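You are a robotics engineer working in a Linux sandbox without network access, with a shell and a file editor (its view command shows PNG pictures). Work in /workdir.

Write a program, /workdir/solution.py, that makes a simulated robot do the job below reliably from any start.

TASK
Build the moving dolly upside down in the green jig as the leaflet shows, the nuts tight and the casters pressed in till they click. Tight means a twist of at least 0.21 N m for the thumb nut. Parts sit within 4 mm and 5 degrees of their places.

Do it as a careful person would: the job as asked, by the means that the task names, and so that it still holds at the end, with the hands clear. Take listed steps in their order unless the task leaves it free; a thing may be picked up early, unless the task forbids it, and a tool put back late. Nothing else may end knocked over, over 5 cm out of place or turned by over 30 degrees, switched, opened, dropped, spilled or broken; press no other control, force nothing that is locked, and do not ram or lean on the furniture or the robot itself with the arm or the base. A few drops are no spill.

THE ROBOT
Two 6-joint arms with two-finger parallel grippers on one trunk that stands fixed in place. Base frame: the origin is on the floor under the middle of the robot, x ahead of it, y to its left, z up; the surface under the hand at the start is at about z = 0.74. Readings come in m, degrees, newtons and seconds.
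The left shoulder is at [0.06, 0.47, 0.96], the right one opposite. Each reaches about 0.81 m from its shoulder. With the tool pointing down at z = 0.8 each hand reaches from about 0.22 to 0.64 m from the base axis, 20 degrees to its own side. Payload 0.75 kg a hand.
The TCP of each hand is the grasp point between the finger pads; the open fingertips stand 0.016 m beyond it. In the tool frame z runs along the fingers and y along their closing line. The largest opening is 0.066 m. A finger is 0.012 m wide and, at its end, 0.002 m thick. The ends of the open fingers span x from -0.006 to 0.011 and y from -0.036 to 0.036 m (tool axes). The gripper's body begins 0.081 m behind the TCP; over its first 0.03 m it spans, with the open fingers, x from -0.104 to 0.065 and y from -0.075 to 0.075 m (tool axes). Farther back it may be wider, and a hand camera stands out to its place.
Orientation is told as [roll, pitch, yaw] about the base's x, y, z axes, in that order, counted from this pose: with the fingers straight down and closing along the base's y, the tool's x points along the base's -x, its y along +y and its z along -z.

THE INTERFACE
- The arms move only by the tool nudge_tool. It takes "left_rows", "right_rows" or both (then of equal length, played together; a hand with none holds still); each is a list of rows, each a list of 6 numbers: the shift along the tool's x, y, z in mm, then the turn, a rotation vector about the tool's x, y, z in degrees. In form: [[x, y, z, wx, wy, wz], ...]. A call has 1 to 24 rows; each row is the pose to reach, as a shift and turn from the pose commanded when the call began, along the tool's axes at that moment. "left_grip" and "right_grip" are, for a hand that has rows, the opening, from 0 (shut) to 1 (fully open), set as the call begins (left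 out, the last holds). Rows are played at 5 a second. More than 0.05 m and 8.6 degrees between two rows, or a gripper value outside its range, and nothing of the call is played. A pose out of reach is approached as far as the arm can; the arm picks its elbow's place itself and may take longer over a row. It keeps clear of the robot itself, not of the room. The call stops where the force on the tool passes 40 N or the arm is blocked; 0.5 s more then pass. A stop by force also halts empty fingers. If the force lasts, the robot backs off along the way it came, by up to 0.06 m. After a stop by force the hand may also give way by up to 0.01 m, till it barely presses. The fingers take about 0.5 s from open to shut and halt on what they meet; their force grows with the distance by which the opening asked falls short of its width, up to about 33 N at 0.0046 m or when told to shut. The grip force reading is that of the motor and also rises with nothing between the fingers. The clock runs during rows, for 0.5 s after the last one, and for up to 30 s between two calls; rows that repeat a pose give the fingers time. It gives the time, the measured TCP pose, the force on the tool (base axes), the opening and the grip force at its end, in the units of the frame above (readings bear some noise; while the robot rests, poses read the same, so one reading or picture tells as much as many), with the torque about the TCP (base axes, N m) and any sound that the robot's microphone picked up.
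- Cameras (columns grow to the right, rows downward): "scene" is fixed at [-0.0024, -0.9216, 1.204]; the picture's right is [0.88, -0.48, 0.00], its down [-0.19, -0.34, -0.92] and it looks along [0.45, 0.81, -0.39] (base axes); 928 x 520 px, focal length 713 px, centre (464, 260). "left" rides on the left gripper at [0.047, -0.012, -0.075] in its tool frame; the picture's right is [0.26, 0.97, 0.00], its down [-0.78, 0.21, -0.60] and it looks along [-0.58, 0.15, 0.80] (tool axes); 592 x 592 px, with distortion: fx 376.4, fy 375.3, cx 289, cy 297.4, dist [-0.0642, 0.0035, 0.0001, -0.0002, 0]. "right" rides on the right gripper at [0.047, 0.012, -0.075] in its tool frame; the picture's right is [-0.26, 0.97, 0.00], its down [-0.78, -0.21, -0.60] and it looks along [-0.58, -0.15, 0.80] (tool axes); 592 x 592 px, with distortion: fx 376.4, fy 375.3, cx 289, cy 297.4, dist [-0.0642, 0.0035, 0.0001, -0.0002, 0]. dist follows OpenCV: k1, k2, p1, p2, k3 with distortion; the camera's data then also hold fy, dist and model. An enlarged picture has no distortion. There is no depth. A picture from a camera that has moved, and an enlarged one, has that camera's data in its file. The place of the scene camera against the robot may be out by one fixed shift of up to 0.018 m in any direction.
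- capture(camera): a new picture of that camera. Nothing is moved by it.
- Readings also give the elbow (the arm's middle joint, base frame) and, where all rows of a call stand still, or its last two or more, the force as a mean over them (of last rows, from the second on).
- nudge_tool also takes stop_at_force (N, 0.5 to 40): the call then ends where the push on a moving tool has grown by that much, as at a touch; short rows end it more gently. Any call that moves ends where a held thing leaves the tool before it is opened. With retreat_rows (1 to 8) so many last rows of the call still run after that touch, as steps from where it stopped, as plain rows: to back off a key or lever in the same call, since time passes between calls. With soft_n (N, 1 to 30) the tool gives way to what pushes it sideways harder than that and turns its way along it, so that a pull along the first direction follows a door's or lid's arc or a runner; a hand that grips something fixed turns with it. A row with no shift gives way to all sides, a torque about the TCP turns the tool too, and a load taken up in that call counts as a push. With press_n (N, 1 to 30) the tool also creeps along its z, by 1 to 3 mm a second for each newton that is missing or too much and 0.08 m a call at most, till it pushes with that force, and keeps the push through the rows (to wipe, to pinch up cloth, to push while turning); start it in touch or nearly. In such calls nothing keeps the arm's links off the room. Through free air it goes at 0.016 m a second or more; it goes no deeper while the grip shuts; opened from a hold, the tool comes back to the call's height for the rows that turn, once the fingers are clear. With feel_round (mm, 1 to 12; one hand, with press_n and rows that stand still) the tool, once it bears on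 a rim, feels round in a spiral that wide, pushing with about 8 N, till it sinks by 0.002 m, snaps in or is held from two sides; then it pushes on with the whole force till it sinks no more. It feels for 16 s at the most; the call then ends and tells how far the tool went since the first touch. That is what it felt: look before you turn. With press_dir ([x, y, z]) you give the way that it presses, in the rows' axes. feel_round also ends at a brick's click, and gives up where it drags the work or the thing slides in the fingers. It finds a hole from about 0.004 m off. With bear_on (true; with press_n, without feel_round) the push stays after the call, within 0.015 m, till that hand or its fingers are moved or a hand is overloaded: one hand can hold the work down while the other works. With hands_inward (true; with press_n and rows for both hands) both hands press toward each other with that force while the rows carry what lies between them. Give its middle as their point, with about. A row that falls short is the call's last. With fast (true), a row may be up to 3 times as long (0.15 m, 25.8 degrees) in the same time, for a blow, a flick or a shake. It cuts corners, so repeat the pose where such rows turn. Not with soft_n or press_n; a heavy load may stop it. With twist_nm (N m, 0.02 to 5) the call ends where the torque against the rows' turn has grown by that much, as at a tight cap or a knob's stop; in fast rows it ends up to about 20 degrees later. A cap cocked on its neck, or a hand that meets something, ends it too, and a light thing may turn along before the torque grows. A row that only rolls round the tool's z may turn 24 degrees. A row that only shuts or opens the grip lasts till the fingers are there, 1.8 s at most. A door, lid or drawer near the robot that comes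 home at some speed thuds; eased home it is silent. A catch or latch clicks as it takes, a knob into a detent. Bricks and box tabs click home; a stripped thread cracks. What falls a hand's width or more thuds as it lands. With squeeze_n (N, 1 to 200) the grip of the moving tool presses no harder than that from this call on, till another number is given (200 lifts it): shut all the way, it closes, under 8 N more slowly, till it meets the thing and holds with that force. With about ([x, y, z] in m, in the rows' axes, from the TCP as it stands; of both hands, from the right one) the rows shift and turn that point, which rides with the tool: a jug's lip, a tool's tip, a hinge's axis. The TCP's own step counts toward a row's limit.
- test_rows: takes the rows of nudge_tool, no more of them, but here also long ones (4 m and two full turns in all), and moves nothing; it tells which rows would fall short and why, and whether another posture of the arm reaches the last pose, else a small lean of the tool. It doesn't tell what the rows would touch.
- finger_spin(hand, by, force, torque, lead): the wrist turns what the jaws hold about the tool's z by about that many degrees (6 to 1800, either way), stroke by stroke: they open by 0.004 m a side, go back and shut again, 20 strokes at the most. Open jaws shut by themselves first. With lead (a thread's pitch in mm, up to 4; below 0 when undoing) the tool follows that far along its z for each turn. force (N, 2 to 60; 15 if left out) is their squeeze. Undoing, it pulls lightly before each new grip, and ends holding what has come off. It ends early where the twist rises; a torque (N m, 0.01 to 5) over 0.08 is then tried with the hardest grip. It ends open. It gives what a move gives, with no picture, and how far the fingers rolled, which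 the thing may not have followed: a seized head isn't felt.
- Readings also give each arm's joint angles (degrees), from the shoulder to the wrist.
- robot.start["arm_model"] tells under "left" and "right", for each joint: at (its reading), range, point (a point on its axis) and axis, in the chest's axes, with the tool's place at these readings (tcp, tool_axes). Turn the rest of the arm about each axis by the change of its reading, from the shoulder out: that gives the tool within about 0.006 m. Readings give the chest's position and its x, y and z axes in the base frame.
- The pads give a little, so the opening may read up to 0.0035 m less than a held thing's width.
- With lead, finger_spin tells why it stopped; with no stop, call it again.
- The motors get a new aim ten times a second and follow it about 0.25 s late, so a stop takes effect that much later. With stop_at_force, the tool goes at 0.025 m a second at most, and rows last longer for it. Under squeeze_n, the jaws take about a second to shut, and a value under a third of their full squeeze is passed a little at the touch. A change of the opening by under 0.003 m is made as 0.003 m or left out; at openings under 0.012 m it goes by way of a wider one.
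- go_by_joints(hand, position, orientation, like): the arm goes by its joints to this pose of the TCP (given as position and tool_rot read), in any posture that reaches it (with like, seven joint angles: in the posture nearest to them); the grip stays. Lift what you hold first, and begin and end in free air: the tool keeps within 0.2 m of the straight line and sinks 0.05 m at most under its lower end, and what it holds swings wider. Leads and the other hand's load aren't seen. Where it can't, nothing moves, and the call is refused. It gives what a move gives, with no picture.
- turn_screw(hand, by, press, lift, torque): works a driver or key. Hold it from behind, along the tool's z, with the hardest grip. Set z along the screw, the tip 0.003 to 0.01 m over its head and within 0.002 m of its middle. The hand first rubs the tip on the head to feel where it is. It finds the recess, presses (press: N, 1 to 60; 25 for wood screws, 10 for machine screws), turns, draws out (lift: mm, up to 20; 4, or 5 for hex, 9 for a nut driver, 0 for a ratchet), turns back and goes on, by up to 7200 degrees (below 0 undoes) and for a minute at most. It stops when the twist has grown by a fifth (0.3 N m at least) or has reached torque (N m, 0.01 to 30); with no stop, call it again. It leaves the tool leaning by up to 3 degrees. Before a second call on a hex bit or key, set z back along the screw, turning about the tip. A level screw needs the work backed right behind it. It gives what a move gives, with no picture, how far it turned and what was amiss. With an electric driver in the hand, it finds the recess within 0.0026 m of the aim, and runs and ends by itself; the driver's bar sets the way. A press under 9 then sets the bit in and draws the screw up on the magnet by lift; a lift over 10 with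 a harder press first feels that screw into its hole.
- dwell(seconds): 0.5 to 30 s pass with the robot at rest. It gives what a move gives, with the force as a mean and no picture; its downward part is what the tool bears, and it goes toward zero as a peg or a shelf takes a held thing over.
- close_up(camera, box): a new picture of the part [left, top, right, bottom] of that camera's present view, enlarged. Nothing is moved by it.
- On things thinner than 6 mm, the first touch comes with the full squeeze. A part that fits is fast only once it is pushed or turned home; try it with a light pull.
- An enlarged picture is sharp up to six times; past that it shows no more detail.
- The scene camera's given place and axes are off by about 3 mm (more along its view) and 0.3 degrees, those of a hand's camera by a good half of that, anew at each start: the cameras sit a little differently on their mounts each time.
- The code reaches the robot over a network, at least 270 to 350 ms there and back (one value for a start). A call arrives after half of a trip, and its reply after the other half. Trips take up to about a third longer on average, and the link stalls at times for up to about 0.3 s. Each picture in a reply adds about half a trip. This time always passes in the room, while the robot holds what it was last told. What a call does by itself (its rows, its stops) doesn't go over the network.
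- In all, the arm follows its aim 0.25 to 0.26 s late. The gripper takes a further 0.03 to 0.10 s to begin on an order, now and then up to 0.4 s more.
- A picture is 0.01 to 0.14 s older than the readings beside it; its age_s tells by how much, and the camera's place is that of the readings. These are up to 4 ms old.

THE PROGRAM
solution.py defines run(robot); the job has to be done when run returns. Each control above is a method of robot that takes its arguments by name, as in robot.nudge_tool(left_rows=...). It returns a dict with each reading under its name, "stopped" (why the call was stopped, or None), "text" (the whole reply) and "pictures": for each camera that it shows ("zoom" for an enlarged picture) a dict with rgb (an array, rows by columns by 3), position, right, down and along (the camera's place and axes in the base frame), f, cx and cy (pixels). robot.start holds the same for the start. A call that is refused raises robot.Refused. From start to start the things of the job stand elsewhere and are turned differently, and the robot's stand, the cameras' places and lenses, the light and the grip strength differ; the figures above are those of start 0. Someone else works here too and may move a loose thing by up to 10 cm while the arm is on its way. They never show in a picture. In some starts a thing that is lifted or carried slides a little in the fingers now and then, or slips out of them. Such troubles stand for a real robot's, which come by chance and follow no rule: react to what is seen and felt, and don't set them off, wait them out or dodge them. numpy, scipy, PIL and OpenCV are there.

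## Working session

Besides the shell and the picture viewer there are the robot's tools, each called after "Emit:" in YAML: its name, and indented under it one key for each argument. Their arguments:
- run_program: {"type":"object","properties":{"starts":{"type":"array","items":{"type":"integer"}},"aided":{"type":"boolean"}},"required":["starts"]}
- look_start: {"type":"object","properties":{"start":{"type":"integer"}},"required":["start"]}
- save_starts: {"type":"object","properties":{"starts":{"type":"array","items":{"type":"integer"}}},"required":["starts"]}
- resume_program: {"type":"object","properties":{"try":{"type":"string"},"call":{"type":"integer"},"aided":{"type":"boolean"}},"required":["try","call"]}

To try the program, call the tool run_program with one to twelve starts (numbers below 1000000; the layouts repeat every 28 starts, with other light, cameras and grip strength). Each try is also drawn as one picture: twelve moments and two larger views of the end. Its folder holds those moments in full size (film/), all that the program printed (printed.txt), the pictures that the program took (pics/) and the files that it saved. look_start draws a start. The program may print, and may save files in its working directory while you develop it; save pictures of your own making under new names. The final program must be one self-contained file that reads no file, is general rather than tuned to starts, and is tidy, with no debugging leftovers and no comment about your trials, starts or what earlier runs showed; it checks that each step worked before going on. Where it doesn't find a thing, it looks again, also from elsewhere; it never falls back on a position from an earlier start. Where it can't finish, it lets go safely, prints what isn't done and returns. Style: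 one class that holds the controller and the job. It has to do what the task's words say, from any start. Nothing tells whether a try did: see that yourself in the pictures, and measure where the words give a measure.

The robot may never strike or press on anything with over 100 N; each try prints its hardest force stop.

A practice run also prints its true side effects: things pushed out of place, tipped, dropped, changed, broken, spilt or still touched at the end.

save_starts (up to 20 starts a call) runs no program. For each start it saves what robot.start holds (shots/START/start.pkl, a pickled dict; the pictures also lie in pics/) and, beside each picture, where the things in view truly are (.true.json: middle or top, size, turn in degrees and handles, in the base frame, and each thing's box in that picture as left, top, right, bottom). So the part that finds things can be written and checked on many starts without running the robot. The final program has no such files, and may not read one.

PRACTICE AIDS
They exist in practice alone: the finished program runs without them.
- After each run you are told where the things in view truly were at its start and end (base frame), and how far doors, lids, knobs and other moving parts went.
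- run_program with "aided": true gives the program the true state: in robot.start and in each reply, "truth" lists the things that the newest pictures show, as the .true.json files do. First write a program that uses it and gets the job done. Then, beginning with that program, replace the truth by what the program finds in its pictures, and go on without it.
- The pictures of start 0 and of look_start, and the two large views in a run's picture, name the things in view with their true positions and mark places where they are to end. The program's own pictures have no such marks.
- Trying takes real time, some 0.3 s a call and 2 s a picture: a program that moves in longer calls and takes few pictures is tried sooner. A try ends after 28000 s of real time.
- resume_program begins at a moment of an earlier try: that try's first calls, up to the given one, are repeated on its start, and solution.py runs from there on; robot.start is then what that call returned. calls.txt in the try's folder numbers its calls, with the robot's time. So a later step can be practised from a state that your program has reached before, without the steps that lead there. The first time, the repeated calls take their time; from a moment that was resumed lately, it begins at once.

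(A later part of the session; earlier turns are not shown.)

```bash
cd /workdir; W=170 dev/lg 039_start27 | grep -v -E "follow|jig |refit|held|over|offset|tap" | head -120; cat dev/lg; cat dev/st.py
```

```text
21 48s fingers 0.72 <3.3 -1.0 1.0 | -0.0 0.1 -0.0>
57 123s fingers 0.69 <0.9 -0.0 -0.9 | 0.0 -0.0 -0.1>
67 138s leaflet <242.7 27.9 0.1 | 0.1 0.8 1.3> 0.79
67 138s board <17.6 210.3 -0.6 | 0.2 -0.1 0.1> 0.75
67 138s board <-15.5 351.7 -0.9 | -0.4 -0.0 165.9> 0.71
67 138s rack <5.0 -320.4 0.4 | -0.2 -0.1 -0.0> 0.74
67 138s rail <-51.9 -249.9 -0.5 | -0.1 -0.0 2.1> 0.69
67 138s rail <68.2 469.9 -0.9 | 0.2 0.1 -0.8> 0.69
67 138s slat <175.9 34.1 -0.4 | -0.2 0.1 94.5> 0.69
67 138s holder <5.0 -415.7 0.2 | -0.2 0.1 -0.0> 0.55
67 138s caster <96.8 -162.9 15.8 | 93.4 -0.5 -0.5> 0.70
67 138s caster <-135.7 -11.9 16.6 | 93.8 -4.1 -43.4> 0.69
67 138s caster <-167.0 -168.5 16.6 | 94.8 -0.9 -84.5> 0.63
67 138s nut <284.5 -307.9 7.6 | -0.5 0.1 -12.3> 0.74
67 138s nut <187.8 -337.3 7.5 | -0.2 0.3 -4.0> 0.73
67 138s nut <162.6 -187.8 7.3 | -0.2 0.2 5.5> 0.73
67 138s nut <109.9 -379.6 7.7 | 0.4 -0.0 11.4> 0.72
67 138s washer <95.0 -415.1 17.9 | 0.5 -0.9 -0.1> 0.79
67 138s washer <35.1 -415.4 17.5 | 0.1 -0.5 -0.1> 0.78
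67 138s washer <-8.3 -416.2 14.1 | 0.1 21.4 0.0> 0.78
67 138s washer <-84.9 -415.4 17.5 | -0.2 -0.7 0.1> 0.77
67 138s seek caster 0.25 <237.3 161.5 21.4 | 20.4 47.2 96.7>
67 138s caster <237.3 161.5 21.4 | 20.4 47.2 96.7> 0.25
74 184s near board 0.77 <17.3 210.6 -0.6 | -0.6 0.1 0.2>
74 184s near slat 0.45 <175.7 28.2 -0.6 | -0.2 -0.3 94.5>
74 184s near caster 0.21 <239.6 163.4 20.6 | 18.9 48.0 95.8>
74 184s seek caster 0.28 <241.6 87.4 31.1 | -25.8 58.4 68.0>
84 223s near board 0.00 None
84 223s near slat 0.76 <176.1 34.9 -0.6 | -0.3 -0.3 94.5>
84 223s near caster 0.20 <237.8 161.8 21.4 | 25.8 46.0 102.7>
84 223s near caster 0.20 <240.3 85.1 34.9 | -32.7 56.1 66.8>
84 223s seek caster 0.27 <260.4 203.1 84.7 | -177.3 -38.9 -97.9>
92 254s near caster 0.24 <242.7 163.1 32.7 | 164.8 -54.9 102.4>
92 254s seek caster 0.23 <227.8 178.1 63.1 | -177.3 69.5 -145.3>
121 316s seek caster 0.70 <-166.4 -387.3 17.6 | 95.2 0.3 -91.9>
121 316s MARK survey call 121
121 316s plans 0.00 0.00 False 0
121 316s fetch rail right <3.0 0.0 23.0 | 180.0 0.0 180.0> 56.00 <0.0 -100.0 12.0 | 0.0 0.0 0.0>
128 332s closed 55.50 33.20 [-1.6 -0.0 0.3 | -0.15 0.07 0.12]
130 335s bring 0.03 <0.0 -100.0 12.0 | 0.0 0.0 0.0>
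145 357s laid rail [1.8 0.8 -0.1 | 0.20 -0.19 0.22]
145 357s DONE rail
145 357s plans inf 19.00 False 0
145 357s fetch slat right <-83.5 3.2 41.6 | -180.0 45.0 150.0> 7.50 <-34.6 -248.9 0.0 | 0.0 0.0 0.0>
151 372s closed 6.80 33.20 [-0.1 -0.4 0.0 | 0.13 0.01 0.10]
153 375s bring 0.06 <-51.0 -241.0 0.0 | 0.0 0.0 180.0>
160 389s near slat 0.00 None
166 403s near caster 0.62 <96.5 -162.9 16.9 | 93.7 -0.2 -0.5>
166 403s near caster 0.54 <-166.7 -169.2 16.6 | 94.7 -0.6 -84.4>
166 403s near slat 0.78 <-49.5 -242.1 -1.3 | -0.1 -0.2 179.7>
166 403s plans 0.00 0.00 False 0
166 403s fetch slat right <-3.0 0.0 23.0 | 180.0 0.0 -0.0> 40.00 <0.0 0.0 12.0 | 0.0 0.0 0.0>
172 414s closed 39.10 32.80 [-1.8 -0.4 -0.2 | 0.05 0.29 -0.17]
174 416s bring 0.05 <0.0 0.0 12.0 | 0.0 0.0 180.0>
185 434s laid slat [1.6 0.1 -0.4 | 0.35 -0.08 0.27]
185 434s DONE slat
185 434s plans 4.23 4.23 False 0
185 434s fetch rail left <5.7 -1.6 26.2 | 173.9 -9.9 -178.9> 56.00 <0.0 100.0 12.0 | 0.0 0.0 0.0>
192 451s closed 55.50 33.70 [0.0 0.4 0.8 | 0.15 -0.39 0.15]
194 453s bring 0.12 <0.0 100.0 12.0 | 0.0 0.0 180.0>
206 475s laid rail [-0.9 -0.8 -0.9 | -1.08 0.14 -0.11]
206 475s DONE rail
216 495s measured rail 0.67 [1.4 1.2 -0.1 | 0.00 0.03 0.01]
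216 495s measured rail 0.65 [0.5 -0.4 0.0 | -0.01 -0.00 -0.12]
216 495s measured slat 0.66 [1.0 -0.3 -0.1 | -0.00 -0.04 0.24]
216 495s MARK lay_bars call 216
216 495s clear caster <96.5 -162.9 16.9 | 93.7 -0.2 -0.5>
216 495s plans 2.44 2.44 False 0
216 495s fetch caster right <2.1 17.8 9.6 | 172.7 -44.8 -84.8> 35.00 <-107.5 -320.3 27.2 | 0.0 0.0 0.0>
222 511s closed 33.40 33.30 [-1.5 0.6 -0.9 | 0.01 0.03 0.15]
224 513s bring 0.13 <117.5 -320.4 27.5 | 0.0 0.0 75.0>
235 536s near caster 0.59 <117.7 -318.7 20.7 | -0.4 0.0 74.9>
235 536s plans 22.52 11.25 False 0
235 536s fetch board left <-8.3 0.0 21.0 | 180.0 -20.0 -0.0> 50.00 <-21.2 35.2 33.2 | 0.0 0.0 90.0>
243 558s closed 49.80 32.30 [-0.2 -1.2 1.6 | 0.07 -0.41 0.24]
245 560s bring 0.13 <-24.3 46.1 33.2 | 0.0 0.0 -90.0>
253 576s near board 0.73 <-23.6 45.1 33.8 | 0.1 0.0 -90.0>
253 576s plans 0.86 0.86 False 0
253 576s fetch board right <8.3 0.0 21.0 | 180.0 -20.0 180.0> 50.00 <79.0 0.3 33.0 | 0.0 0.0 90.3>
260 594s closed 49.80 33.00 [0.6 0.4 -0.9 | 0.08 -0.01 -0.25]
262 596s bring 0.37 <79.0 0.3 33.0 | 0.0 0.0 -89.7>
277 621s laid board [0.6 0.8 -0.9 | -0.31 -0.04 -0.18]
277 621s DONE board
287 646s measured board 0.77 [0.2 1.6 0.1 | 0.01 -0.01 0.01]
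287 646s measured rail 0.61 [1.4 1.1 -0.0 | 0.00 0.06 -0.04]
287 646s measured rail 0.58 [0.5 0.2 -0.1 | -0.03 0.00 0.37]
287 646s measured slat 0.63 [1.1 0.4 -0.1 | -0.02 -0.06 0.68]
294 662s near board 0.69 <17.3 208.2 -0.5 | -5.7 0.4 0.2>
294 662s clear caster <-135.7 -11.9 16.6 | 93.8 -4.1 -43.4>
294 662s plans inf 8.47 False 0
294 662s fetch caster right <1.0 14.0 3.0 | 90.0 -84.8 0.0> 35.00 <-15.6 -214.0 16.5 | 93.5 0.0 60.0>
301 683s closed 34.20 33.00 [-1.0 -0.5 -0.2 | -0.04 -0.10 -0.24]
303 685s bring 0.10 <-40.2 -259.8 16.5 | 93.5 0.0 165.0>
311 702s near caster 0.63 <-40.5 -260.5 15.9 | 92.8 0.0 165.1>
311 702s plans 2.66 2.66 False 0
311 702s fetch caster right <2.1 17.8 9.6 | 172.7 -44.8 -84.8> 35.00 <-107.5 -320.3 27.2 | 0.0 0.0 0.0>
317 714s closed 33.40 32.50 [-1.0 1.0 -0.0 | -0.14 0.27 0.02]
319 716s bring 2.10 <42.5 -320.4 27.4 | 0.0 0.0 60.0>
330 742s near caster 0.59 <44.6 -318.0 20.4 | -0.3 -0.2 59.8>
330 742s clear caster <-166.7 -169.2 16.6 | 94.7 -0.6 -84.4>
330 742s plans inf 9.16 False 0
330 742s fetch caster right <1.2 14.2 6.0 | -19.4 74.1 -108.7> 35.00 <-122.9 -187.6 16.5 | 93.5 0.0 60.0>
336 758s closed 33.80 33.10 [-0.7 1.1 0.4 | 0.01 -0.10 0.00]
338 761s bring 0.89 <-122.9 -187.6 16.5 | 93.5 0.0 60.0>
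346 781s near caster 0.52 <-123.6 -186.6 16.1 | 92.9 -0.3 59.3>
346 781s plans 3.35 3.35 False 0
346 781s fetch caster right <2.1 17.8 9.6 | 172.7 -44.8 -84.8> 35.00 <-107.5 -320.3 27.2 | 0.0 0.0 0.0>
353 798s closed 33.40 32.80 [-0.1 0.2 0.3 | -0.15 0.13 -0.06]
355 800s bring 1.54 <-107.5 -320.3 27.2 | 0.0 0.0 -135.0>
366 826s near caster 0.58 <-107.3 -320.7 20.1 | 0.2 -0.2 -135.2>
366 826s clear caster <44.6 -318.0 20.4 | -0.3 -0.2 59.8>
366 826s plans 0.22 0.22 False 0
366 826s fetch caster right <4.2 0.0 33.3 | 180.0 10.0 180.0> 27.00 <-32.5 -320.3 27.3 | 0.0 0.0 0.0>
372 840s closed 26.20 33.20 [-0.5 -0.3 -0.8 | 0.06 -0.15 0.25]
374 842s bring 0.03 <-32.5 -320.3 27.3 | 0.0 0.0 90.0>
384 859s near caster 0.52 <-32.7 -319.7 19.5 | 0.0 -1.0 89.9>
384 859s clear caster <-107.3 -320.7 20.1 | 0.2 -0.2 -135.2>
384 859s plans 1.35 1.35 False 0
384 859s fetch caster right <4.2 0.0 33.3 | 180.0 10.0 180.0> 27.00 <42.5 -320.4 27.4 | 0.0 0.0 0.0>
391 877s closed 26.20 33.10 [0.5 -0.2 1.2 | 0.18 0.07 0.10]
#!/bin/bash
# lg RUN [pattern]
grep -E "${2:-.}" /workdir/runs/$1/log.txt | sed -E 's/^ *([0-9]+) +([0-9]+)\.[0-9] c[0-9]+/\1 \2s/' | cut -c1-${W:-150}
import sys; sys.path.insert(0,'/workdir/dev')
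from t5 import *
def state(run,label='survey'):
    t=[float(l.split()[1]) for l in open(f'/workdir/runs/{run}/log.txt') if 'MARK '+label in l][0]
    arms=pickle.load(open(f'/workdir/runs/{run}/arms.pkl','rb'))
    fs=[f for f in glob.glob('/workdir/ck/*.pkl') if abs(float(os.path.basename(f).split('_')[0])-t)<.06]
    f=min(fs,key=lambda f:norm(pickle.load(open(f,'rb'))['arms'][0].errors-arms[0].errors))
    import shutil; shutil.copy(f,'/workdir/ck/9999.0_0_0.pkl'); b=Dry.at(9999); os.remove('/workdir/ck/9999.0_0_0.pkl'); return b
```

```bash
cd /workdir; cat dev/sol_full.py; cat dev/harness.py; ls runs/039_start27 | head -30
```

```text
import sys; sys.path.insert(0,'/workdir/dev')
from harness import *
def run(robot):
    b,resumed=Dev.open(robot)
    def marked(name):
        f=getattr(type(b),name)
        def g(s):
            if name=='survey' and resumed: return
            f(s); s.mark(name)
        setattr(type(b),name,g)
    for n in 'survey lay_bars lay_boards lay_washers screw_nuts press_casters'.split(): marked(n)
    try: b.build()
    except Timeout: print('dev timeout')
    except Exception: traceback.print_exc(file=b.f) if hasattr(b,'f') else traceback.print_exc(); print('exception')
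    finally: b.dump()
import os
os.environ.setdefault('OPENBLAS_NUM_THREADS','1')
import sys,pickle,time,traceback
import job
from job import *
np.set_printoptions(precision=2,suppress=True,linewidth=200)
def fmt(w):
    if isinstance(w,(float,np.floating)): return '%.2f'%w
    if isinstance(w,np.ndarray):
        if w.shape==(4,4): return '<%.1f %.1f %.1f | %.1f %.1f %.1f>'%(*w[:3,3],*Rotation.from_matrix(w[:3,:3]).as_euler('xyz',degrees=True))
        if w.shape==(6,): return '[%.1f %.1f %.1f | %.2f %.2f %.2f]'%(*w[:3],*np.degrees(w[3:]))
    return str(w)
class Timeout(Exception): pass
class Dev(Builder):
    limit=3400
    def __init__(s,robot):
        s.f=open('log.txt','w',buffering=1); s.n=0; s.t0=time.process_time(); s.calls=[]
        super().__init__(robot)
    def note(s,*w):
        if w[0] in('TROUBLE','FAILED') and not isinstance(w[1],Trouble): traceback.print_exc(file=s.f)
        print('%4d %6.1f c%.0f'%(s.n,s.reading['t'],time.process_time()-s.t0),*[fmt(x) for x in w],file=s.f)
    def call(s,control,**k):
        if s.reading['t']>s.limit: raise Timeout()
        r=super().call(control,**k); s.n+=1
        s.calls.append((s.n,control,k,{a:b for a,b in r.items() if a!='pictures'}))
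        for l in r.get('text','').split('\n'):
            if control!='capture' and not l.startswith(('t:','left_','right_','chest','left joints','right joints','stops so far')) and l.strip(): s.note('  >>',control,l[:300])
        return r
    def send(s,arm,commands,grip=None,**k):
        r=super().send(arm,commands,grip,**k); s.moves=getattr(s,'moves',[]); s.moves.append((s.n,arm.name,np.array(commands),s.joints(arm))); return r
    def look(s,arm):
        v=super().look(arm); v.n=s.n
        pickle.dump(dict(jpg=cv2.imencode('.png',v.rgb)[1],joints=v.joints,opening=v.opening,arm=v.arm,frame=v.frame,focal=v.focal,fingers=arm.fingers,table=v.table),open('v%04d.pkl'%s.n,'wb'))
        return v
    def mark(s,label):
        st={k:v for k,v in vars(s).items() if k not in('robot','f','calls','rooms','reading','t0')}
        os.makedirs('/workdir/ck',exist_ok=True)
        pickle.dump(st,open('/workdir/ck/%s.pkl'%s.key(s.reading),'wb')); s.note('MARK',label,'call',s.n); print('MARK',label,s.n) if s.loud else 0
    loud=False
    @staticmethod
    def key(r): return '%.1f_%.2f_%.2f'%(r['t'],r['left_position'][0],r['right_position'][1])
    @classmethod
    def open(c,robot):
        import glob
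        if robot.start['t']<1: return c(robot),False
        s=c.__new__(c); s.robot=robot; s.reading=robot.start; s.f=open('log.txt','w',buffering=1); s.t0=time.process_time(); s.calls=[]; s.rooms=[]; s.waiting=()
        def d(f):
            t,a,b=map(float,os.path.basename(f)[:-4].split('_')); return abs(t-robot.start['t'])+300*abs(a-robot.start['left_position'][0])+300*abs(b-robot.start['right_position'][1])
        f=min(glob.glob('/workdir/ck/*.pkl'),key=d); vars(s).update(pickle.load(open(f,'rb'))); s.note('resumed',f,d(f))
        for t in s.things:
            if t.kind in FORMS: t.form=FORMS[t.kind]
            t.setbacks=getattr(t,'setbacks',0)
        return s,True
    def dump(s):
        pickle.dump(s.calls,open('calls.pkl','wb')); pickle.dump(s.arms,open('arms.pkl','wb')); pickle.dump(getattr(s,'moves',[]),open('moves.pkl','wb'))
def load_view(f,arm=None):
    d=pickle.load(open(f,'rb')); rgb=cv2.imdecode(d['jpg'],1)
    if not hasattr(load_view,'out'):
        load_view.out=develop(pickle.load(open('/workdir/shots/0/start.pkl','rb'))['pictures']['right']).outside
    v=SimpleNamespace(rgb=rgb,tone=np.uint8(cv2.GaussianBlur(15.7*np.sqrt(rgb.astype(np.float32)+8),(0,0),0.6)),focal=d['focal'],lens=np.array([[d['focal'],0,320],[0,d['focal'],320],[0,0,1]]),outside=load_view.out,backdrop=False,odds={},frame=d['frame'],joints=d['joints'],opening=d['opening'],arm=d['arm'],n=int(f[-8:-4]))
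    a=arm or SimpleNamespace(fingers=d['fingers'])
    bodies=[part(side,v.opening) for part in (finger_blade,finger_root) for side in (-1,1)]
    v.blind=v.outside|silhouette(seen_from(v,inverse(a.fingers)),[b.corners for b in bodies],4)
    if arm: v.frame=camera_frame(arm,v.joints)
    v.table=d.get('table',table_colour(v))
    if v.table is None: v.table=np.log([135,115,100])
    return v
def overlay(v,items,scale=1,crop=None,blind=True):
    im=v.rgb.copy()
    if blind: im[v.blind]=im[v.blind]//2+np.uint8([0,0,60])
    x0=y0=0
    if crop is not None:
        x0,y0,w=[int(c) for c in crop]; im=cv2.warpAffine(im,np.float32([[1,0,-x0],[0,1,-y0]]),(w,w))
    im=cv2.resize(im,None,fx=scale,fy=scale,interpolation=cv2.INTER_CUBIC if scale>=1 else cv2.INTER_AREA)
    for k,(form,frame) in enumerate(items):
        for p in outline(v,form,frame,step=max(1.5,4/scale)).pixels:
            cv2.circle(im,tuple(int(x) for x in((p-[x0,y0]+.5)*scale-.5)*16),10,(255,0,255) if k%2==0 else (0,255,255),-1,cv2.LINE_AA,4)
    if hasattr(v,'n'): cv2.putText(im,str(v.n),(3,14),0,.45,(255,255,0))
    return im
def sheet(ims,cols,out='/workdir/m.png'):
    h=max(i.shape[0] for i in ims); w=max(i.shape[1] for i in ims); S=np.zeros((h*((len(ims)+cols-1)//cols),w*min(cols,len(ims)),3),np.uint8)
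    for k,i in enumerate(ims): S[k//cols*h:k//cols*h+i.shape[0],k%cols*w:k%cols*w+i.shape[1]]=i if i.ndim==3 else i[...,None]
    cv2.imwrite(out,S[...,::-1])
def sharp(form,frame,v,others=(),sig=1.0):
    o=outline(v,form,frame,others,2.5); off,w=nearby_edges(v,o,4)
    return np.array([(w*np.exp(-off**2/2/sig**2)).max(1,initial=0).sum(),len(off)])
def tune(make,par,views,frames,keys,spread,steps=(1,.5,.25),others=None,priors=None):
    par=dict(par); others=others or [()]*len(views); priors=priors or list(frames)
    for st in steps:
        form=make(**par); frames=[fit(form,T,[v],spread,o,prior=P,reaches=(5,3),slack=0).frame for v,T,o,P in zip(views,frames,others,priors)]
        for k in keys:
            def sc(x):
                form=make(**{**par,k:x}); s=sum(sharp(form,T,v,o,max(1,st*1.5)) for v,T,o in zip(views,frames,others)); return s[0]/s[1]**.7
            xs=par[k]+st*np.array([0,-1,1,-2,2]); S=[sc(x) for x in xs]; par[k]=round(float(xs[np.argmax(S)]),2)
        print(par,round(max(S),3),flush=True)
    return par,frames
def tune2(make,par,groups,keys,spread,reaches=(8,6,4,3,3),slack=.5):
    """groups: list of [frame, prior, views, others]; make returns list of parts"""
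    par=dict(par); P=len(keys)
    def pts(par): return np.vstack([p.corners if p.planes is not None else p.edges[:,:3] for p in make(**par)])
    for reach in reaches:
        form=shape(make(**par),10); C=pts(par); dC=np.stack([(pts({**par,k:par[k]+.01})-C)/.01 for k in keys],-1)
        E=form.edges; ia=norm(E[:,None,:3]-C,axis=2).argmin(1); ib=norm(E[:,None,3:6]-C,axis=2).argmin(1)
        H=np.eye(P)*1.0; g=np.zeros(P); Q=[]
        for G in groups:
            f=fit(form,G[0],G[2],spread,G[3],prior=G[1],reaches=(reach,),slack=slack); G[0]=T=f.frame; Q.append(f.quality)
            n=P+6+2*len(G[2]); h=np.zeros((n,n)); b=np.zeros(n); h[P:P+6,P:P+6]=4*inverse(spread); b[P:P+6]=h[P:P+6,P:P+6]@step_to(G[1],T)
            for k,v in enumerate(G[2]):
                h[P+6+2*k:P+8+2*k,P+6+2*k:P+8+2*k]=np.eye(2)*4/(slack*v.focal/norm(v.frame[:3,3]-T[:3,3])+1e-3)**2
                o=outline(v,form,T,G[3],2.5)
                if len(o.points)<5: continue
                off,w=nearby_edges(v,o,reach+2); w=w*np.exp(-.5*(off/(reach/2.2))**2); W=w.sum(1); r=(w*off).sum(1)/(W+1e-9); W=W/(W+.15)
                run=E[:,3:6]-E[:,:3]; s=np.clip(((o.points[:,None]-E[:,:3])*run).sum(2)/(run*run).sum(1),0,1); e=norm(E[:,:3]+s[...,None]*run-o.points[:,None],axis=2).argmin(1); s=s[np.arange(len(e)),e][:,None,None]
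                wd=carry(T,o.points); rate=((project(v,wd+.01*np.eye(3)[:,None])-o.pixels)*o.across).sum(2).T*100
                J=np.zeros((len(e),n)); J[:,:P]=np.einsum('ni,nip->np',rate@T[:3,:3],(1-s)*dC[ia[e]]+s*dC[ib[e]]); J[:,P:P+6]=np.c_[rate,np.cross(wd-T[:3,3],rate)]; J[:,P+6+2*k:P+8+2*k]=o.across
                h+=J.T@(J*W[:,None]); b+=J.T@(W*r)
            S=h[:P,P:]@inverse(h[P:,P:]); H+=h[:P,:P]-S@h[P:,:P]; g+=b[:P]-S@b[P:]
        d=np.linalg.solve(H,g)*1.3
        for k,x in zip(keys,d): par[k]=round(float(par[k]+x),2)
    print({k:par[k] for k in keys},'q',np.round(Q,2),flush=True)
    return par
def run_views(run):
    arms={x.name:x for x in pickle.load(open(f'/workdir/runs/{run}/arms.pkl','rb'))}
    import glob
    return [load_view(f,arms[pickle.load(open(f,'rb'))['arm']]) for f in sorted(glob.glob(f'/workdir/runs/{run}/v*.pkl'))]
def truth(n,off=(445,-77,740)):
    import json,glob
    seen={}
    for f in glob.glob(f'/workdir/shots/{n%28}/pics/*.true.json'):
        for t in json.load(open(f))['things']: seen[tuple(t['centre'])]=SimpleNamespace(name=t['name'],p=np.array(t['centre'])*1000-off,yaw=t['yaw'],tilt=t['tilt'])
    return list(seen.values())
def near_views(V,p,dmax=330,r=0):
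    return [v for v in V if norm(v.frame[:3,3]-p)<dmax and (p-v.frame[:3,3])@v.frame[:3,2]>30 and (np.abs(project(v,p)-320)<290+r).all() and (r or not lookup(v.blind,project(v,p)))]
def crop(v,p,size,items,px=280,blind=False):
    w=size*v.focal/((p-v.frame[:3,3])@v.frame[:3,2]); c=project(v,p); w=max(int(w),8); return overlay(v,items,px/w,(c[0]-w/2,c[1]-w/2,w),blind)
class Dry(Builder):
    """planning-only dry run from a checkpoint"""
    loud=True
    @classmethod
    def at(c,t):
        import glob
        f=min(glob.glob('/workdir/ck/*.pkl'),key=lambda f:abs(float(os.path.basename(f).split('_')[0])-t))
        b=c.__new__(c); vars(b).update(pickle.load(open(f,'rb'))); b.rooms=[]; b.waiting=(); b.clock=0; b.reading={'right_gripper_force':0,'left_gripper_force':0,'t':0}
        for a in b.arms: a.q=a.aim=a.sent+sag(a.sent); a.open=66
        for t in b.things:
            if t.kind in FORMS: t.form=FORMS[t.kind]
            t.setbacks=getattr(t,'setbacks',0)
        b.withdraw=lambda arm:None
        if not b.all('pedestal'): b.add('pedestal', pose(b.right.shoulder + b.right.errors[:3]), shape([block(220, 2000, -300, -35)], 200))
        return b
    def note(s,*w):
        if s.loud and w[0] not in('follow','closed','over','held','press','bring','tap','measured'): print('  %.0f c%.0f'%(s.clock,time.process_time()),*map(fmt,w))
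    def mark(s,l): s.note('MARK',l)
    def dump(s): pass
    def joints(s,arm): return arm.q
    def opening(s,arm): return arm.width if arm.held else arm.open
    def anchor(s,arm): pass
    def play(s,arm,path,*a,**k): arm.aim=path[-1]; return super().play(arm,path,*a,**k)
    def send(s,arm,commands,grip=None,**k):
        arm.q=arm.aim; s.clock+=0.2*len(commands)+1
        if grip is not None: arm.open=grip
        return {'stopped':None,'text':'snap','right_ft_force':[0],'left_ft_force':[0]}
    def look(s,arm): s.clock+=.6; return SimpleNamespace(frame=camera_frame(arm,arm.q),focal=376,blind=np.zeros((640,640),bool))
    def refit(s,thing,views,spread,reaches=0): return SimpleNamespace(frame=thing.frame,quality=.8,count=100)
    def offset(s,*a): return np.eye(4)
    def relocate(s,thing): thing.score=.8
    def check_hold(s,arm): arm.held.frame=s.tool(arm)@arm.inside; arm.held.score=.7; return s.look(arm)
    def near(s,t,views): return SimpleNamespace(frame=t.frame,score=.8)
    def confirm(s,arm,thing,seat): thing.frame=seat
    def locate(s,kind,last=None): return SimpleNamespace(frame=pose([94.5-60*3*(len(s.all(kind))%2),-414.4,16.5]) if kind=='washer' else pose([150,-150,FORMS[kind].corners[:,2].max()]),score=.8)
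    def nut_on(s,arm,nut,stud): return np.r_[stud[:2],nut.frame[2,3]],nut.frame[2,3]
    def tighten(s,*a): return True
    def stroke(s,arm,centre,*a,**k): r=super().stroke(arm,centre,*a,**k); r['stopped']=centre[2]<60.6; return r
arms.pkl
calls.pkl
calls.txt
film
film.png
log.txt
moves.pkl
pics
printed.txt
solution.py
v0005.pkl
v0007.pkl
v0009.pkl
v0011.pkl
v0014.pkl
v0016.pkl
v0018.pkl
v0021.pkl
v0023.pkl
v0025.pkl
v0027.pkl
v0029.pkl
v0031.pkl
v0033.pkl
v0035.pkl
v0037.pkl
v0039.pkl
v0042.pkl
v0044.pkl
v0046.pkl
```

```bash
cd /workdir; cat dev/src/c_vision.py
```

```text
# ---------------------------------------------------------------- pictures

SIDE = 640
SURE = 0.42


def develop(picture):
    """A hand camera's picture without its distortion."""
    focal = picture["f"]
    lens = np.array([[focal, 0, picture["cx"]], [0, picture["fy"], picture["cy"]], [0, 0, 1]])
    ideal = np.array([[focal, 0, SIDE / 2], [0, focal, SIDE / 2], [0, 0, 1]])
    columns, rows = cv2.initUndistortRectifyMap(lens, np.array(picture["dist"], float), None, ideal,
                                                (SIDE, SIDE), cv2.CV_32FC1)
    rgb = np.ascontiguousarray(picture["rgb"])
    outside = (np.minimum(columns, rows) < 3) | (columns > rgb.shape[1] - 4) | (rows > rgb.shape[0] - 4)
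    rgb = cv2.remap(rgb, columns, rows, cv2.INTER_CUBIC, borderMode=cv2.BORDER_REPLICATE)
    tone = np.uint8(cv2.GaussianBlur(15.7 * np.sqrt(rgb.astype(np.float32) + 8), (0, 0), 0.6))
    return SimpleNamespace(rgb=rgb, tone=tone, focal=focal, outside=outside, blind=outside, backdrop=False, odds={})


def camera_reading(picture):
    axes = np.array([picture["right"], picture["down"], picture["along"]]).T
    return pose(1000 * np.array(picture["position"]), Rotation.from_matrix(axes).as_matrix())


def seen_from(view, frame):
    """The same picture with its camera somewhere else."""
    return SimpleNamespace(**{**vars(view), "frame": frame})


def project(view, points):
    local = (points - view.frame[:3, 3]) @ view.frame[:3, :3]
    return local[..., :2] / np.maximum(local[..., 2:], 4) * view.focal + SIDE / 2


def lookup(image, pixels):
    index = np.clip(np.rint(pixels), 0, SIDE - 1).astype(int)
    return image[index[..., 1], index[..., 0]]


def silhouette(view, corner_sets, margin):
    """The pixels covered by convex bodies."""
    mask = np.zeros((SIDE, SIDE), np.uint8)
    for corners in corner_sets:
        depth = (corners - view.frame[:3, 3]) @ view.frame[:3, 2] - 5
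        near, far = depth < 0, depth >= 0
        share = depth[far][:, None] / (depth[far][:, None] - depth[near])
        cuts = corners[far][:, None] + share[..., None] * (corners[near] - corners[far][:, None])
        if far.any():
            pixels = project(view, np.r_[corners[far], cuts.reshape(-1, 3)])
            cv2.fillConvexPoly(mask, cv2.convexHull(np.rint(pixels).astype(np.int32)), 1)
    return cv2.dilate(mask, np.ones((2 * margin + 1,) * 2, np.uint8)) > 0


def hidden(bodies, points, eye):
    """Which points the bodies hide from the eye."""
    hit = np.zeros(len(points), bool)
    for body in bodies:
        height = points @ body.planes[:, :3].T + body.planes[:, 3] + 0.2
        rate = (eye - points) @ body.planes[:, :3].T
        share = -height / np.where(np.abs(rate) < 1e-9, 1e-9, rate)
        hit |= np.where(rate < 0, share, 0).max(1) < np.where(rate >= 0, share, 1).min(1)
    return hit


def outline(view, form, frame, others=(), step=5):
    """Points along the edges of a shape that the view should show."""
    eye, edges = spot(inverse(frame), view.frame[:3, 3]), form.edges
    first, second = (((eye - edges[:, :3]) * edges[:, k:k + 3]).sum(1) > 0 for k in (6, 9))
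    edges = edges[(first != second) | (first & (edges[:, 12] > 0))]
    run = edges[:, 3:6] - edges[:, :3]
    nearest = np.clip(((eye - edges[:, :3]) * run).sum(1) / (run * run).sum(1), 0, 1)[:, None]
    sight = edges[:, :3] + (nearest + 0.5) / 2 * run - eye
    length = norm(np.cross(run, unit(sight)), axis=1) * view.focal / norm(sight, axis=1) + 1e-6
    marks = np.arange(step / 2, length.sum(), step)
    index = np.searchsorted(np.cumsum(length), marks)
    share = ((np.cumsum(length)[index] - marks) / length[index])[:, None]
    points = edges[index, :3] + share * run[index]
    world = carry(frame, points)
    pixels = project(view, world)
    along = unit(project(view, carry(frame, points + 0.1 * unit(run[index]))) - pixels)
    keep = ((world - view.frame[:3, 3]) @ view.frame[:3, 2] > 15) & ~lookup(view.blind, pixels)
    keep &= (np.abs(pixels - SIDE / 2) < SIDE / 2 - 2).all(1)
    keep[keep] = ~hidden(form.bodies, points[keep], eye)
    for other in others:
        back = inverse(other.frame)
        keep[keep] = ~hidden(other.form.bodies, carry(back, world[keep]), spot(back, view.frame[:3, 3]))
    return SimpleNamespace(points=points[keep], pixels=pixels[keep], across=along[keep][:, ::-1] * [1, -1])


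def nearby_edges(view, line, reach):
    """For each outline point, offsets and weights of the three strongest edges across it."""
    if not len(line.points):
        return np.zeros((0, 3)), np.zeros((0, 3))
    track = line.pixels[:, None] + line.across[:, None] * np.arange(-reach - 1, reach + 2)[:, None]
    along = (line.across[:, ::-1] * [1, -1])[:, None]
    tones = sum(cv2.remap(view.tone, (track + side * along).astype(np.float32), None, cv2.INTER_LINEAR,
                          borderMode=cv2.BORDER_REPLICATE) / 3 for side in (-1.2, 0, 1.2))
    slope = norm(tones[:, 2:] - tones[:, :-2], axis=2) / 2
    before, middle, after = slope[:, :-2], slope[:, 1:-1], slope[:, 2:]
    peak = (middle >= before) & (middle > after) & (middle > 2.5) & ~lookup(view.blind, track[:, 2:-2])
    offset = np.arange(1 - reach, reach) + (before - after) / 2 / np.minimum(before - 2 * middle + after, -1e-3)
    weight = np.where(peak, middle / (middle + 10), 0)
    best = np.argsort(-weight, 1)[:, :3]
    return np.take_along_axis(offset * peak, best, 1), np.take_along_axis(weight, best, 1)


def fit(form, frame, views, spread, others=(), prior=None, reaches=(9, 5, 3), slack=0.7):
    """Moves a shape until its edges lie on those of the pictures.

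    spread is the covariance of its pose about the prior; slack is how far, in mm, each camera
    may be off. Returns the pose, the share of edges that agree, their number and the information.
    """
    prior = frame if prior is None else prior
    count = len(views)
    stiffness = np.zeros((6 + 2 * count,) * 2)
    stiffness[:6, :6] = 4 * inverse(spread)
    focus = [view.focal / norm(view.frame[:3, 3] - frame[:3, 3]) for view in views]
    stiffness[6:, 6:] = np.diag(4 / (slack * np.repeat(focus, 2) + 1e-3) ** 2)
    drift = np.zeros((count, 2))
    for reach in reaches:
        lines = [outline(view, form, frame, others, max(2.0, min(5.0, form.size * scale / 25)))
                 for view, scale in zip(views, focus)]
        for line, shift in zip(lines, drift):
            line.pixels = line.pixels + shift
        found = [nearby_edges(view, line, reach) for view, line in zip(views, lines)]
        for blur in np.geomspace(reach / 2, max(reach / 5, 0.6), 5):
            matrix = stiffness.copy()
            pull = stiffness @ np.r_[step_to(prior, frame), -drift.ravel()]
            agree = []
            for k, (view, line, (offset, weight)) in enumerate(zip(views, lines, found)):
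                world = carry(frame, line.points)
                pixels = project(view, world)
                miss = offset - ((pixels + drift[k] - line.pixels) * line.across).sum(1)[:, None]
                weight = weight * np.exp(-0.5 * (miss / blur) ** 2)
                total = weight.sum(1)
                miss, total = (weight * miss).sum(1) / (total + 1e-9), total / (total + 0.15)
                rate = ((project(view, world + 0.01 * np.eye(3)[:, None]) - pixels) * line.across).sum(2).T * 100
                rows = np.zeros((len(world), len(pull)))
                rows[:, :6] = np.c_[rate, np.cross(world - frame[:3, 3], rate)]
                rows[:, 6 + 2 * k:8 + 2 * k] = line.across
                matrix += rows.T @ (rows * total[:, None])
                pull += rows.T @ (total * miss)
                agree.append(total)
            step = np.linalg.solve(matrix, pull)
            frame, drift = moved(frame, step[:6]), drift + step[6:].reshape(-1, 2)
    agree = np.concatenate(agree)
    return SimpleNamespace(frame=frame, quality=agree.sum() / (len(agree) + 5), count=len(agree),
                           information=(matrix - stiffness)[:6, :6])


def refine(form, frame, views, spread, others=(), reaches=(9, 5, 3), slack=0):
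    """Fits a shape near a pose, reaching farther if it fits badly; a nut's corners may be turned any way."""
    starts, best = frame @ TWISTS if form is FORMS["nut"] else [frame], SimpleNamespace(quality=-1.0)
    for wider, farther in ((1, ()), (4, (2 * reaches[0],))):
        if best.quality < 0.55:
            fits = [fit(form, start, views, wider * spread, others, None, farther + reaches, slack) for start in starts]
            found = max(fits, key=lambda found: found.quality)
            best = found if found.quality > best.quality + 0.04 else best
    return best


def table_colour(view):
    """The usual colour of the bare table in a view, or None if it shows too little of it."""
    ground = np.array([[x, y, 0.0] for x in range(-190, 220, 6) for y in range(-470, 480, 6)])
    pixels = project(view, ground)
    pixels = pixels[(np.abs(pixels - SIDE / 2) < SIDE / 2).all(1) & ~lookup(view.blind, pixels)]
    colours = np.log(lookup(view.rgb, pixels) + 6.0)
    red, green, blue = colours.T
    colours = colours[(np.abs(red - green - 0.2) < 0.15) & (np.abs(red - blue - 0.3) < 0.25) & (green < 5.25)]
    if len(colours) < 200:
        return None
    alike = (np.abs(colours[:, 1] - np.arange(4, 5.25, 0.03)[:, None]) < 0.09)
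    return np.median(colours[alike[alike.sum(1).argmax()]], 0)


def odds(view, colour):
    """For each pixel, from -1 to 1, whether it has this colour."""
    if not view.odds:
        small = cv2.resize(np.float32(view.rgb), None, fx=0.5, fy=0.5, interpolation=cv2.INTER_AREA)
        red, green, blue = (np.log(cv2.GaussianBlur(channel, (0, 0), 0.4) + 6) - float(level)
                            for channel, level in zip(cv2.split(small), view.table))
        plain = np.minimum((0.27 - green + red) / 0.04, (0.3 - red + green) / 0.1)
        grey = np.minimum((blue - red - 0.11) / 0.06, plain)
        bright = (green - 0.27) / 0.1
        table = np.minimum(np.minimum(-grey, plain), -bright)
        values = {"green": np.minimum(green - red + float(view.table[1] - view.table[0]) - 0.06, green - blue + 0.15) / 0.06,
                  "red": (red - green - 0.3) / 0.12,
                  "wood": np.minimum(bright, plain),
                  "oak": np.minimum(np.minimum(green - 0.12, 0.64 - green) / 0.1, plain),
                  "tan": np.maximum(np.minimum((red - blue - 0.08) / 0.05, (green - 0.03) / 0.08), np.minimum(grey, 0)),
                  "grey": grey,
                  "steel": np.minimum(np.maximum(grey, np.minimum(-0.1, -0.6 * table)), (0.4 - red + green) / 0.1),
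                  "dark": np.minimum(grey, (0.1 - green) / 0.1),
                  "paper": np.clip(np.minimum(grey, bright), 0, 1) - np.clip(table, 0, 1),
                  "table": table}
        view.odds.update({name: np.int8(100 * np.clip(value, -1, 1)) for name, value in values.items()})
    return cv2.resize(view.odds[colour] * np.float32(0.01), (SIDE, SIDE)) * ~(view.blind | view.backdrop)


def covered(view, things, above):
    """The pixels taken up by the parts of things that are higher than some level."""
    corner_sets = [carry(thing.frame, body.corners) for thing in things for body in thing.form.bodies]
    return silhouette(view, [np.maximum(c, [-np.inf, -np.inf, above]) for c in corner_sets if c[:, 2].max() > above], 1)


def cover(form, frames, views, maps):
    """How much of each pose's skin falls on pixels of the right colour, as an area in mm^2."""
    total = np.zeros(len(frames))
    for colour, images in maps.items():
        mine = form.colours == colour
        points = carry(frames, form.points[mine])
        normals = form.normals[mine] @ np.swapaxes(frames[:, :3, :3], 1, 2)
        for view, image in zip(views, images):
            sight = view.frame[:3, 3] - points
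            distance = norm(sight, axis=2)
            facing = np.maximum((sight * normals).sum(2), 0) * distance.mean() ** 2 / distance ** 3
            total += (facing * lookup(image, project(view, points))).sum(1)
    return total * form.spacing ** 2 / len(views)


def colour_maps(form, views, others=(), above=0):
    """For each colour of a shape and each view, the odds where no other thing is in the way."""
    twins = [other for other in others if other.form is form and form.size < 100]
    free = [~covered(view, others, above) & ~covered(view, twins, 0) for view in views]
    return {colour: [cv2.GaussianBlur(odds(view, colour) * mask, (0, 0), 2) for view, mask in zip(views, free)]
            for colour in set(form.colours) - {"None"}}


def search(form, frame, views, spread, maps, rounds=8, count=160):
    """Finds the pose near the given one whose skin best covers its colours in the pictures."""
    dice = np.random.default_rng(0)
    mean, cloud, stiffness = np.zeros(6), spread, inverse(spread)
    for _ in range(rounds):
        steps = mean + dice.standard_normal((count, 6)) @ np.linalg.cholesky(cloud).T
        steps[0] = mean
        score = cover(form, moved(frame, steps), views, maps)
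        score -= 0.003 * abs(score.max()) * ((steps @ stiffness) * steps).sum(1)
        best = steps[np.argsort(-score)[:count // 8]]
        cloud = 0.7 * (best - mean).T @ (best - mean) / len(best) + 0.15 * cloud
        mean = best.mean(0)
    return moved(frame, mean)


def loose(shift, lift, tilt, yaw):
    """A pose covariance from its spreads in mm and degrees."""
    return np.diag(np.r_[shift, shift, lift, rad([tilt, tilt, yaw])] ** 2)


def shown(view, form, frame):
    """The area, in pixels, that a shape takes up in the clear part of a view."""
    points = carry(frame, form.points)
    sight, pixels = view.frame[:3, 3] - points, project(view, points)
    facing = np.maximum((sight * (form.normals @ frame[:3, :3].T)).sum(1), 0) / norm(sight, axis=1) ** 3
    clear = (np.abs(pixels - SIDE / 2) < SIDE / 2).all(1) & ~lookup(view.blind, pixels) & (sight @ view.frame[:3, 2] < 0)
    return (facing * clear).sum() * (form.spacing * view.focal) ** 2


def best_views(views, form, frame, count):
    areas = np.array([shown(view, form, frame) for view in views])
    return [views[k] for k in np.argsort(-areas)[:count] if areas[k] > max(0.12 * areas.max(), 100)]


def likeness(form, frame, views, maps):
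    """From -1 to 1, how well the colours at a pose agree with the shape."""
    full = {colour: [np.abs(image) for image in images] for colour, images in maps.items()}
    return cover(form, frame[None], views, maps)[0] / (cover(form, frame[None], views, full)[0] + 10)


def beyond_doubt(form):
    """The score at which a match ends the search; long parts look much alike."""
    return 0.6 if form.size > 100 else 0.5


def likeliest(*matches):
    return max(matches, key=lambda found: found.score, default=SimpleNamespace(score=0.0))


def match(form, guesses, views, spread, others, pivot=(0, 0, 0)):
    """The best fit of a shape from groups of guessed poses; its score joins edges and colours."""
    first = guesses[0][0]
    views = best_views(views, form, first, 4)
    if not views:
        return likeliest()
    near = neighbours(form, first, others)
    maps = colour_maps(form, views, near, max(carry(first, form.corners)[:, 2].max() - 3, 0))
    groups, fits, long = [(group, cover(form, group, views, maps)) for group in guesses], [], form.size > 100

    def scored(frame, doubt, prior):
        found = fit(form, frame, views, doubt, near, prior, (14,) * int(long) + (7, 5, 3, 3))
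        found.score = found.quality * np.clip(likeness(form, found.frame, views, maps) + 0.6, 0, 1)
        found.score *= plausible(form, found.frame, others)
        return found

    for attempt in range(3):
        for group, rank in groups:
            if np.isfinite(rank.max()):
                guess = group[rank.argmax()].copy()
                rank[norm(step_to(group, guess)[:, 3:], axis=1) < 0.5] = -np.inf
                doubt, toppled = pivoted(spread, guess[:3, :3] @ pivot), long and guess[2, 2] < 0.5
                fits.append(scored(guess if toppled else search(form, guess, views, doubt, maps, 6, 64), doubt, guess))
        best = likeliest(*fits)
        if best.score > beyond_doubt(form) + 0.06 or best.score < 0.2:
            break
        if form is FORMS["caster"]:
            groups += [(group, cover(form, group, views, maps)) for group in best.frame @ FORKS[attempt::2]]
    if long and best.frame[2, 2] < 0.9:
        return likeliest(best, scored(best.frame @ OVERTURNED, spread, None))
    return best


def match_edges(form, guesses, views, spread, others):
    """The best fit by edges alone, for bare metal that mirrors the colours around it."""
    views, near = best_views(views, form, guesses[0], 4), neighbours(form, guesses[0], others)
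    fits = [fit(form, guess, views, spread, near) for guess in guesses if views]
    for found in fits:
        found.score = 0.9 * found.quality * plausible(form, found.frame, others)
    return likeliest(*fits)


def neighbours(form, frame, others):
    return [other for other in others if other.kind != "leaflet" and touching(other, frame[:3, 3], form.size + 70)]


def pivoted(spread, lever):
    """A pose covariance whose turns are about a point this far from the origin."""
    change = np.eye(6)
    change[:3, 3:] = np.cross(np.eye(3), lever)
    return change @ spread @ change.T


def touching(thing, point, gap):
    """Whether a point is within some gap of a thing's bounding box."""
    local = spot(inverse(thing.frame), point)
    return norm(local - np.clip(local, thing.form.corners.min(0), thing.form.corners.max(0))) < gap


def depth_in(thing, points):
    """How deep each point lies in a thing; below zero outside it."""
    local = carry(inverse(thing.frame), points)
    return np.max([-(local @ body.planes[:, :3].T + body.planes[:, 3]).max(1) for body in thing.form.bodies], 0)


# Where other parts have rings that could pass for a washer.
RINGS = {"washer": [(0, 0, 0)], "nut": [(0, 0, 0)], "board": [(-SOCKET_Y, 0, BOARD), (SOCKET_Y, 0, BOARD)],
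         "caster": [(0, 0, 4), AXLE - 3 * Y, AXLE + 3 * Y]}


def plausible(form, frame, others):
    """From 0 to 1, whether a shape can be at a pose: steadily borne, inside nothing, and not already known."""
    middle, points = form.points.mean(0), carry(frame, np.r_[form.points, form.hull])
    place, borne, share = spot(frame, middle), points[:, 2] < 4, 1.0
    core = carry(frame, form.points - min(5, form.size / 13) * form.normals)
    for other in others:
        if touching(other, place, form.size + 20):
            twin = other.form is form and norm(spot(other.frame, middle) - place) < 15
            if twin or other.score > SURE and (depth_in(other, core) > 1.5).mean() > 0.25:
                return 0.0
            for at in RINGS.get(other.kind, ()) if form is FORMS["washer"] else ():
                share *= np.interp(norm(spot(other.frame, at) - place), [4, 8, 20, 22], [0, 0.7, 0.7, 1])
            borne |= depth_in(other, points) > -4
    footing = ((points[borne] - place) @ circle(1, 0).T).max(0, initial=-np.inf).min()
    return (points[:, 2].min() > -6) * share * (1.0 if footing > (0 if form.size > 100 else -form.size) else 0.6)


CORNER = np.array([-330.0, -620.0])
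CELLS = (800, 1260)
PLAN_STEP = 3
PLAN = np.stack(np.meshgrid(*(np.arange(0, n, PLAN_STEP) + c for n, c in zip(CELLS, CORNER)), indexing="ij"), -1)


def cell_of(points):
    """The index into the plan under some points."""
    return tuple(np.clip((points[..., :2] - CORNER) / PLAN_STEP, 0, np.array(PLAN.shape[:2]) - 1).astype(int).T)


def plan(views, colour, height):
    """A colour's odds laid onto a level plane and averaged, steep near views counting most."""
    total, weights = -0.005, 0.005
    for view in views:
        lens = np.array([[view.focal, 0, SIDE / 2], [0, view.focal, SIDE / 2], [0, 0, 1]]) @ view.frame[:3, :3].T
        mapping = lens @ np.c_[PLAN_STEP * Y, PLAN_STEP * X, np.r_[CORNER, height] - view.frame[:3, 3]]
        value, seen = (cv2.warpPerspective(np.float32(image), mapping, PLAN.shape[1::-1], flags=cv2.INTER_LINEAR | cv2.WARP_INVERSE_MAP)
                       for image in (odds(view, colour), ~view.blind))
        x, y, z = np.float32(PLAN[:, :1, 0] - view.frame[0, 3]), np.float32(PLAN[:1, :, 1] - view.frame[1, 3]), float(height - view.frame[2, 3])
        squared, ahead = x * x + y * y + z * z, x * view.frame[0, 2] + y * view.frame[1, 2] + z * view.frame[2, 2] > 0
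        weight = ahead * (z * z / squared) ** 2 * 300 ** 2 / np.maximum(squared, 200 ** 2)
        total, weights = total + weight * value, weights + weight * seen
    return total / weights


def footprints(image, length, width, area):
    """The places (score, x, y, yaw) where a bar, or a disc if there is no length, best stands out in a plan."""
    reach = int((length or width) / 2 / PLAN_STEP) + 6
    x, y = PLAN_STEP * np.mgrid[-reach:reach + 1, -reach:reach + 1]
    best, heading = np.zeros(image.shape, np.float32), np.zeros(image.shape)
    for yaw in rad(np.arange(0, 180, 5)) if length else [0]:
        u, v = x * np.cos(yaw) + y * np.sin(yaw), y * np.cos(yaw) - x * np.sin(yaw)
        out = np.maximum(np.abs(u) - length / 2, np.abs(v) - width / 2) if length else np.hypot(u, v) - width / 2
        inside, around = out < 0, (out > 2) & (out < 11)
        kernel = np.float32(inside / inside.sum() - 0.5 * around / around.sum())
        score = cv2.filter2D((image + 1) / 2, -1, kernel, borderType=cv2.BORDER_CONSTANT) * area
        best, heading = np.maximum(best, score), np.where(score > best, yaw, heading)
    places = []
    while len(places) < 30 and best.max() > 0.15:
        cell = np.unravel_index(best.argmax(), best.shape)
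        places.append((best[cell], *PLAN[cell], heading[cell]))
        along = (PLAN - PLAN[cell]) @ about(Z, heading[cell])[:2, :2]
        best[np.hypot(np.maximum(np.abs(along[..., 0]) - length / 2, 0), along[..., 1]) < 0.75 * width] = 0
    return places


# For each kind: its colour, the length and width of its footprint, and that footprint's heights.
LOOKS = {"board": ("wood", 320, 50, (BOARD,)), "rail": ("wood", 206, 52, (BAR,)), "slat": ("wood", 210, 40, (BAR,)),
         "rack": ("oak", 285, 40, (RACK_TOP,)), "holder": ("tan", 250, 36, (6,)),
         "caster": ("red", 0, 46, (20, 36)), "nut": ("dark", 0, 29, (12,)), "washer": ("grey", 0, 26, (2, 15))}
CASTER_RESTS = ((about(X, rad(93.5)), 14), (about(X, rad(-93.5)), 14), (about(Y, rad(52)), 25))
# The poses of a caster that leave its wheel where it is.
FORKS = np.array([pose(AXLE, about(Y, rad(np.arange(0, 360, 15) + 7.5 * k)) @ about(Z, np.pi * side)) @ pose(-AXLE)
                  for side in (0, 1) for k in (0, 1)])
OVERTURNED = pose(BAR * Z, about(X, np.pi))
TWISTS = pose(np.zeros(3), about(Z, rad([0, -12, 12])))


def slants(angles):
    """The level orientation, and those tilted by some angles all round."""
    return turn(np.vstack([np.zeros(3)] + [circle(rad(angle), 0, sides=8) for angle in angles]))


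def rolled(kind, angles):
    """The poses of a bar that lies over the table's origin, rolled about its length by some angles."""
    form, axes = FORMS[kind], about(X, rad(angles))
    return pose(-np.c_[(axes @ form.points.mean(0))[:, :2], (axes[:, 2] @ form.corners.T).min(1)], axes)


def guesses_for(kind, x, y, yaw, level, height, askew):
    """Groups of poses in which a kind may rest at a place, and their spread."""
    yaws = about(Z, rad(np.arange(0, 360, 12)))
    if kind == "caster":
        return [pose([x, y, level + lift] - yaws @ rest @ AXLE, yaws @ rest) for rest, lift in CASTER_RESTS], loose(3, 4, 12 + 8 * askew, 8)
    if kind == "nut":
        rests = [pose([[x, y, level + NUT]]), pose([[x, y, level + NUT]], about(X, np.pi)), pose([x, y, level + 14], yaws @ about(X, np.pi / 2))]
        return [rest @ twist for rest in rests for twist in TWISTS], loose(3, 1 + 3 * askew, 2 + 15 * askew, 6)
    if kind == "washer":
        return [pose([x, y, level + height], slants((25, 55) if askew else (25,)))], loose(3, 4, 12, 1)
    if askew:
        tilts = np.array([about(Y, rad(pitch)) @ about(X, rad(roll)) for pitch in (-12, -6, 0, 6, 12) for roll in (-30, -15, 0, 15, 30)])
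        beds = pose([x, y, 0], about(Z, yaw)) @ pose([[0, aside, lift] for aside in (-10, 0, 10) for lift in (0, JIG_TOP)])
        toppled = (beds @ rolled(kind, [90, -90, 130, -130])[:, None]).reshape(-1, 1, 4, 4)
        return [pose([x, y, level + height], about(Z, yaw) @ tilts) @ pose(-height * Z), *toppled], loose(6, 6, 6, 3)
    return [pose([[x, y, level]], about(Z, yaw))], loose(4, 0.7, 0.5, 2)


def sightings(kind, views, area, levels, others, count, askew=False):
    """The best matches of a kind within an area of the plan, resting on one of the levels."""
    colour, length, width, heights = LOOKS[kind]
    places = [(*place, level, height) for level in levels for height in heights
              for place in footprints(plan(views, colour, level + height), length, width, area)]
    rivals = [other for other in others if (kind, other.kind) != ("washer", "holder")]
    alike = [other for other in others if other.form.size > 100 and colour in other.form.colours]

    def promise(place):
        score, x, y, yaw = place[:4]
        explained = any(touching(other, [x, y, middle_of(other)[2]], 12) and abs(other.frame[:3, 1] @ about(Z, yaw)[:, 0]) < 0.2
                        for other in alike)
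        return score / (1 + explained)

    found, tried, pivot = [], [], AXLE * (kind == "caster")
    for score, x, y, yaw, level, height in sorted(places, key=promise, reverse=True):
        taken = any(touching(other, [x, y, level + height + 3 * (height < 8)], 1 + 6 * (other.form.size < 20)) for other in rivals
                    if other.kind != "jig" and (kind != "caster" or other.kind == "caster"))
        if taken or any(np.hypot(x - a, y - b) < 0.6 * width for a, b in tried):
            continue
        tried.append((x, y))
        guesses, spread = guesses_for(kind, x, y, yaw, level, height, askew)
        found.append(match(FORMS[kind], guesses, views, spread, others, pivot))
        if sum(match.score > beyond_doubt(FORMS[kind]) for match in found) == count or len(found) == count + 6:
            break
    return sorted(found, key=lambda match: -match.score)


def joined(things):
    """Several things as one shape, as far as fitting needs it."""
    edges, bodies = [], []
    for thing in things:
        old, axes = thing.form.edges, thing.frame[:3, :3].T
        edges.append(np.c_[carry(thing.frame, old[:, :3]), carry(thing.frame, old[:, 3:6]),
                           old[:, 6:9] @ axes, old[:, 9:12] @ axes, old[:, 12]])
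        bodies += [SimpleNamespace(planes=body.planes @ inverse(thing.frame)) for body in thing.form.bodies]
    return SimpleNamespace(edges=np.vstack(edges), bodies=bodies, size=JIG.size)


def top_of(thing):
    return carry(thing.frame, thing.form.corners)[:, 2].max()


def middle_of(thing):
    return spot(thing.frame, thing.form.points.mean(0))


def table_top(views):
    """The cells of the plan that lie between the table's near, right and left edges."""
    bare, x, y = plan(views, "table", 0), PLAN[:, 0, 0], PLAN[0, :, 1]

    def rise(profile, places, allowed):
        return places[np.argmax(np.convolve(profile, np.repeat([1, -1], 6), "same") - 99 * ~allowed)]

    lengthwise, across = bare[:, np.abs(y) < 400].mean(1), bare[np.abs(x) < 170].mean(0)
    near = rise(lengthwise, x, (x < -160) & (x > -300))
    right, left = rise(across, y, (y < -450) & (y > -600)), rise(-across, y, (y > 500) & (y < 620))
    return (PLAN[..., 0] > near) & (PLAN[..., 1] > right) & (PLAN[..., 1] < left)


def find_leaflet(views):
    form = FORMS["leaflet"]
    guesses = pose([[x, y, 0] for x in range(180, 320, 15) for y in range(-160, 161, 20)])
    views = sorted(views, key=lambda view: -shown(view, form, pose([240, 0, 0])))[:8]
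    maps = colour_maps(form, views)
    frame = search(form, guesses[cover(form, guesses, views, maps).argmax()], views, loose(15, 0.1, 0.1, 4), maps)
    return fit(form, frame, views, loose(8, 0.3, 0.3, 2), reaches=(20, 12, 7, 4), slack=1.5)
```

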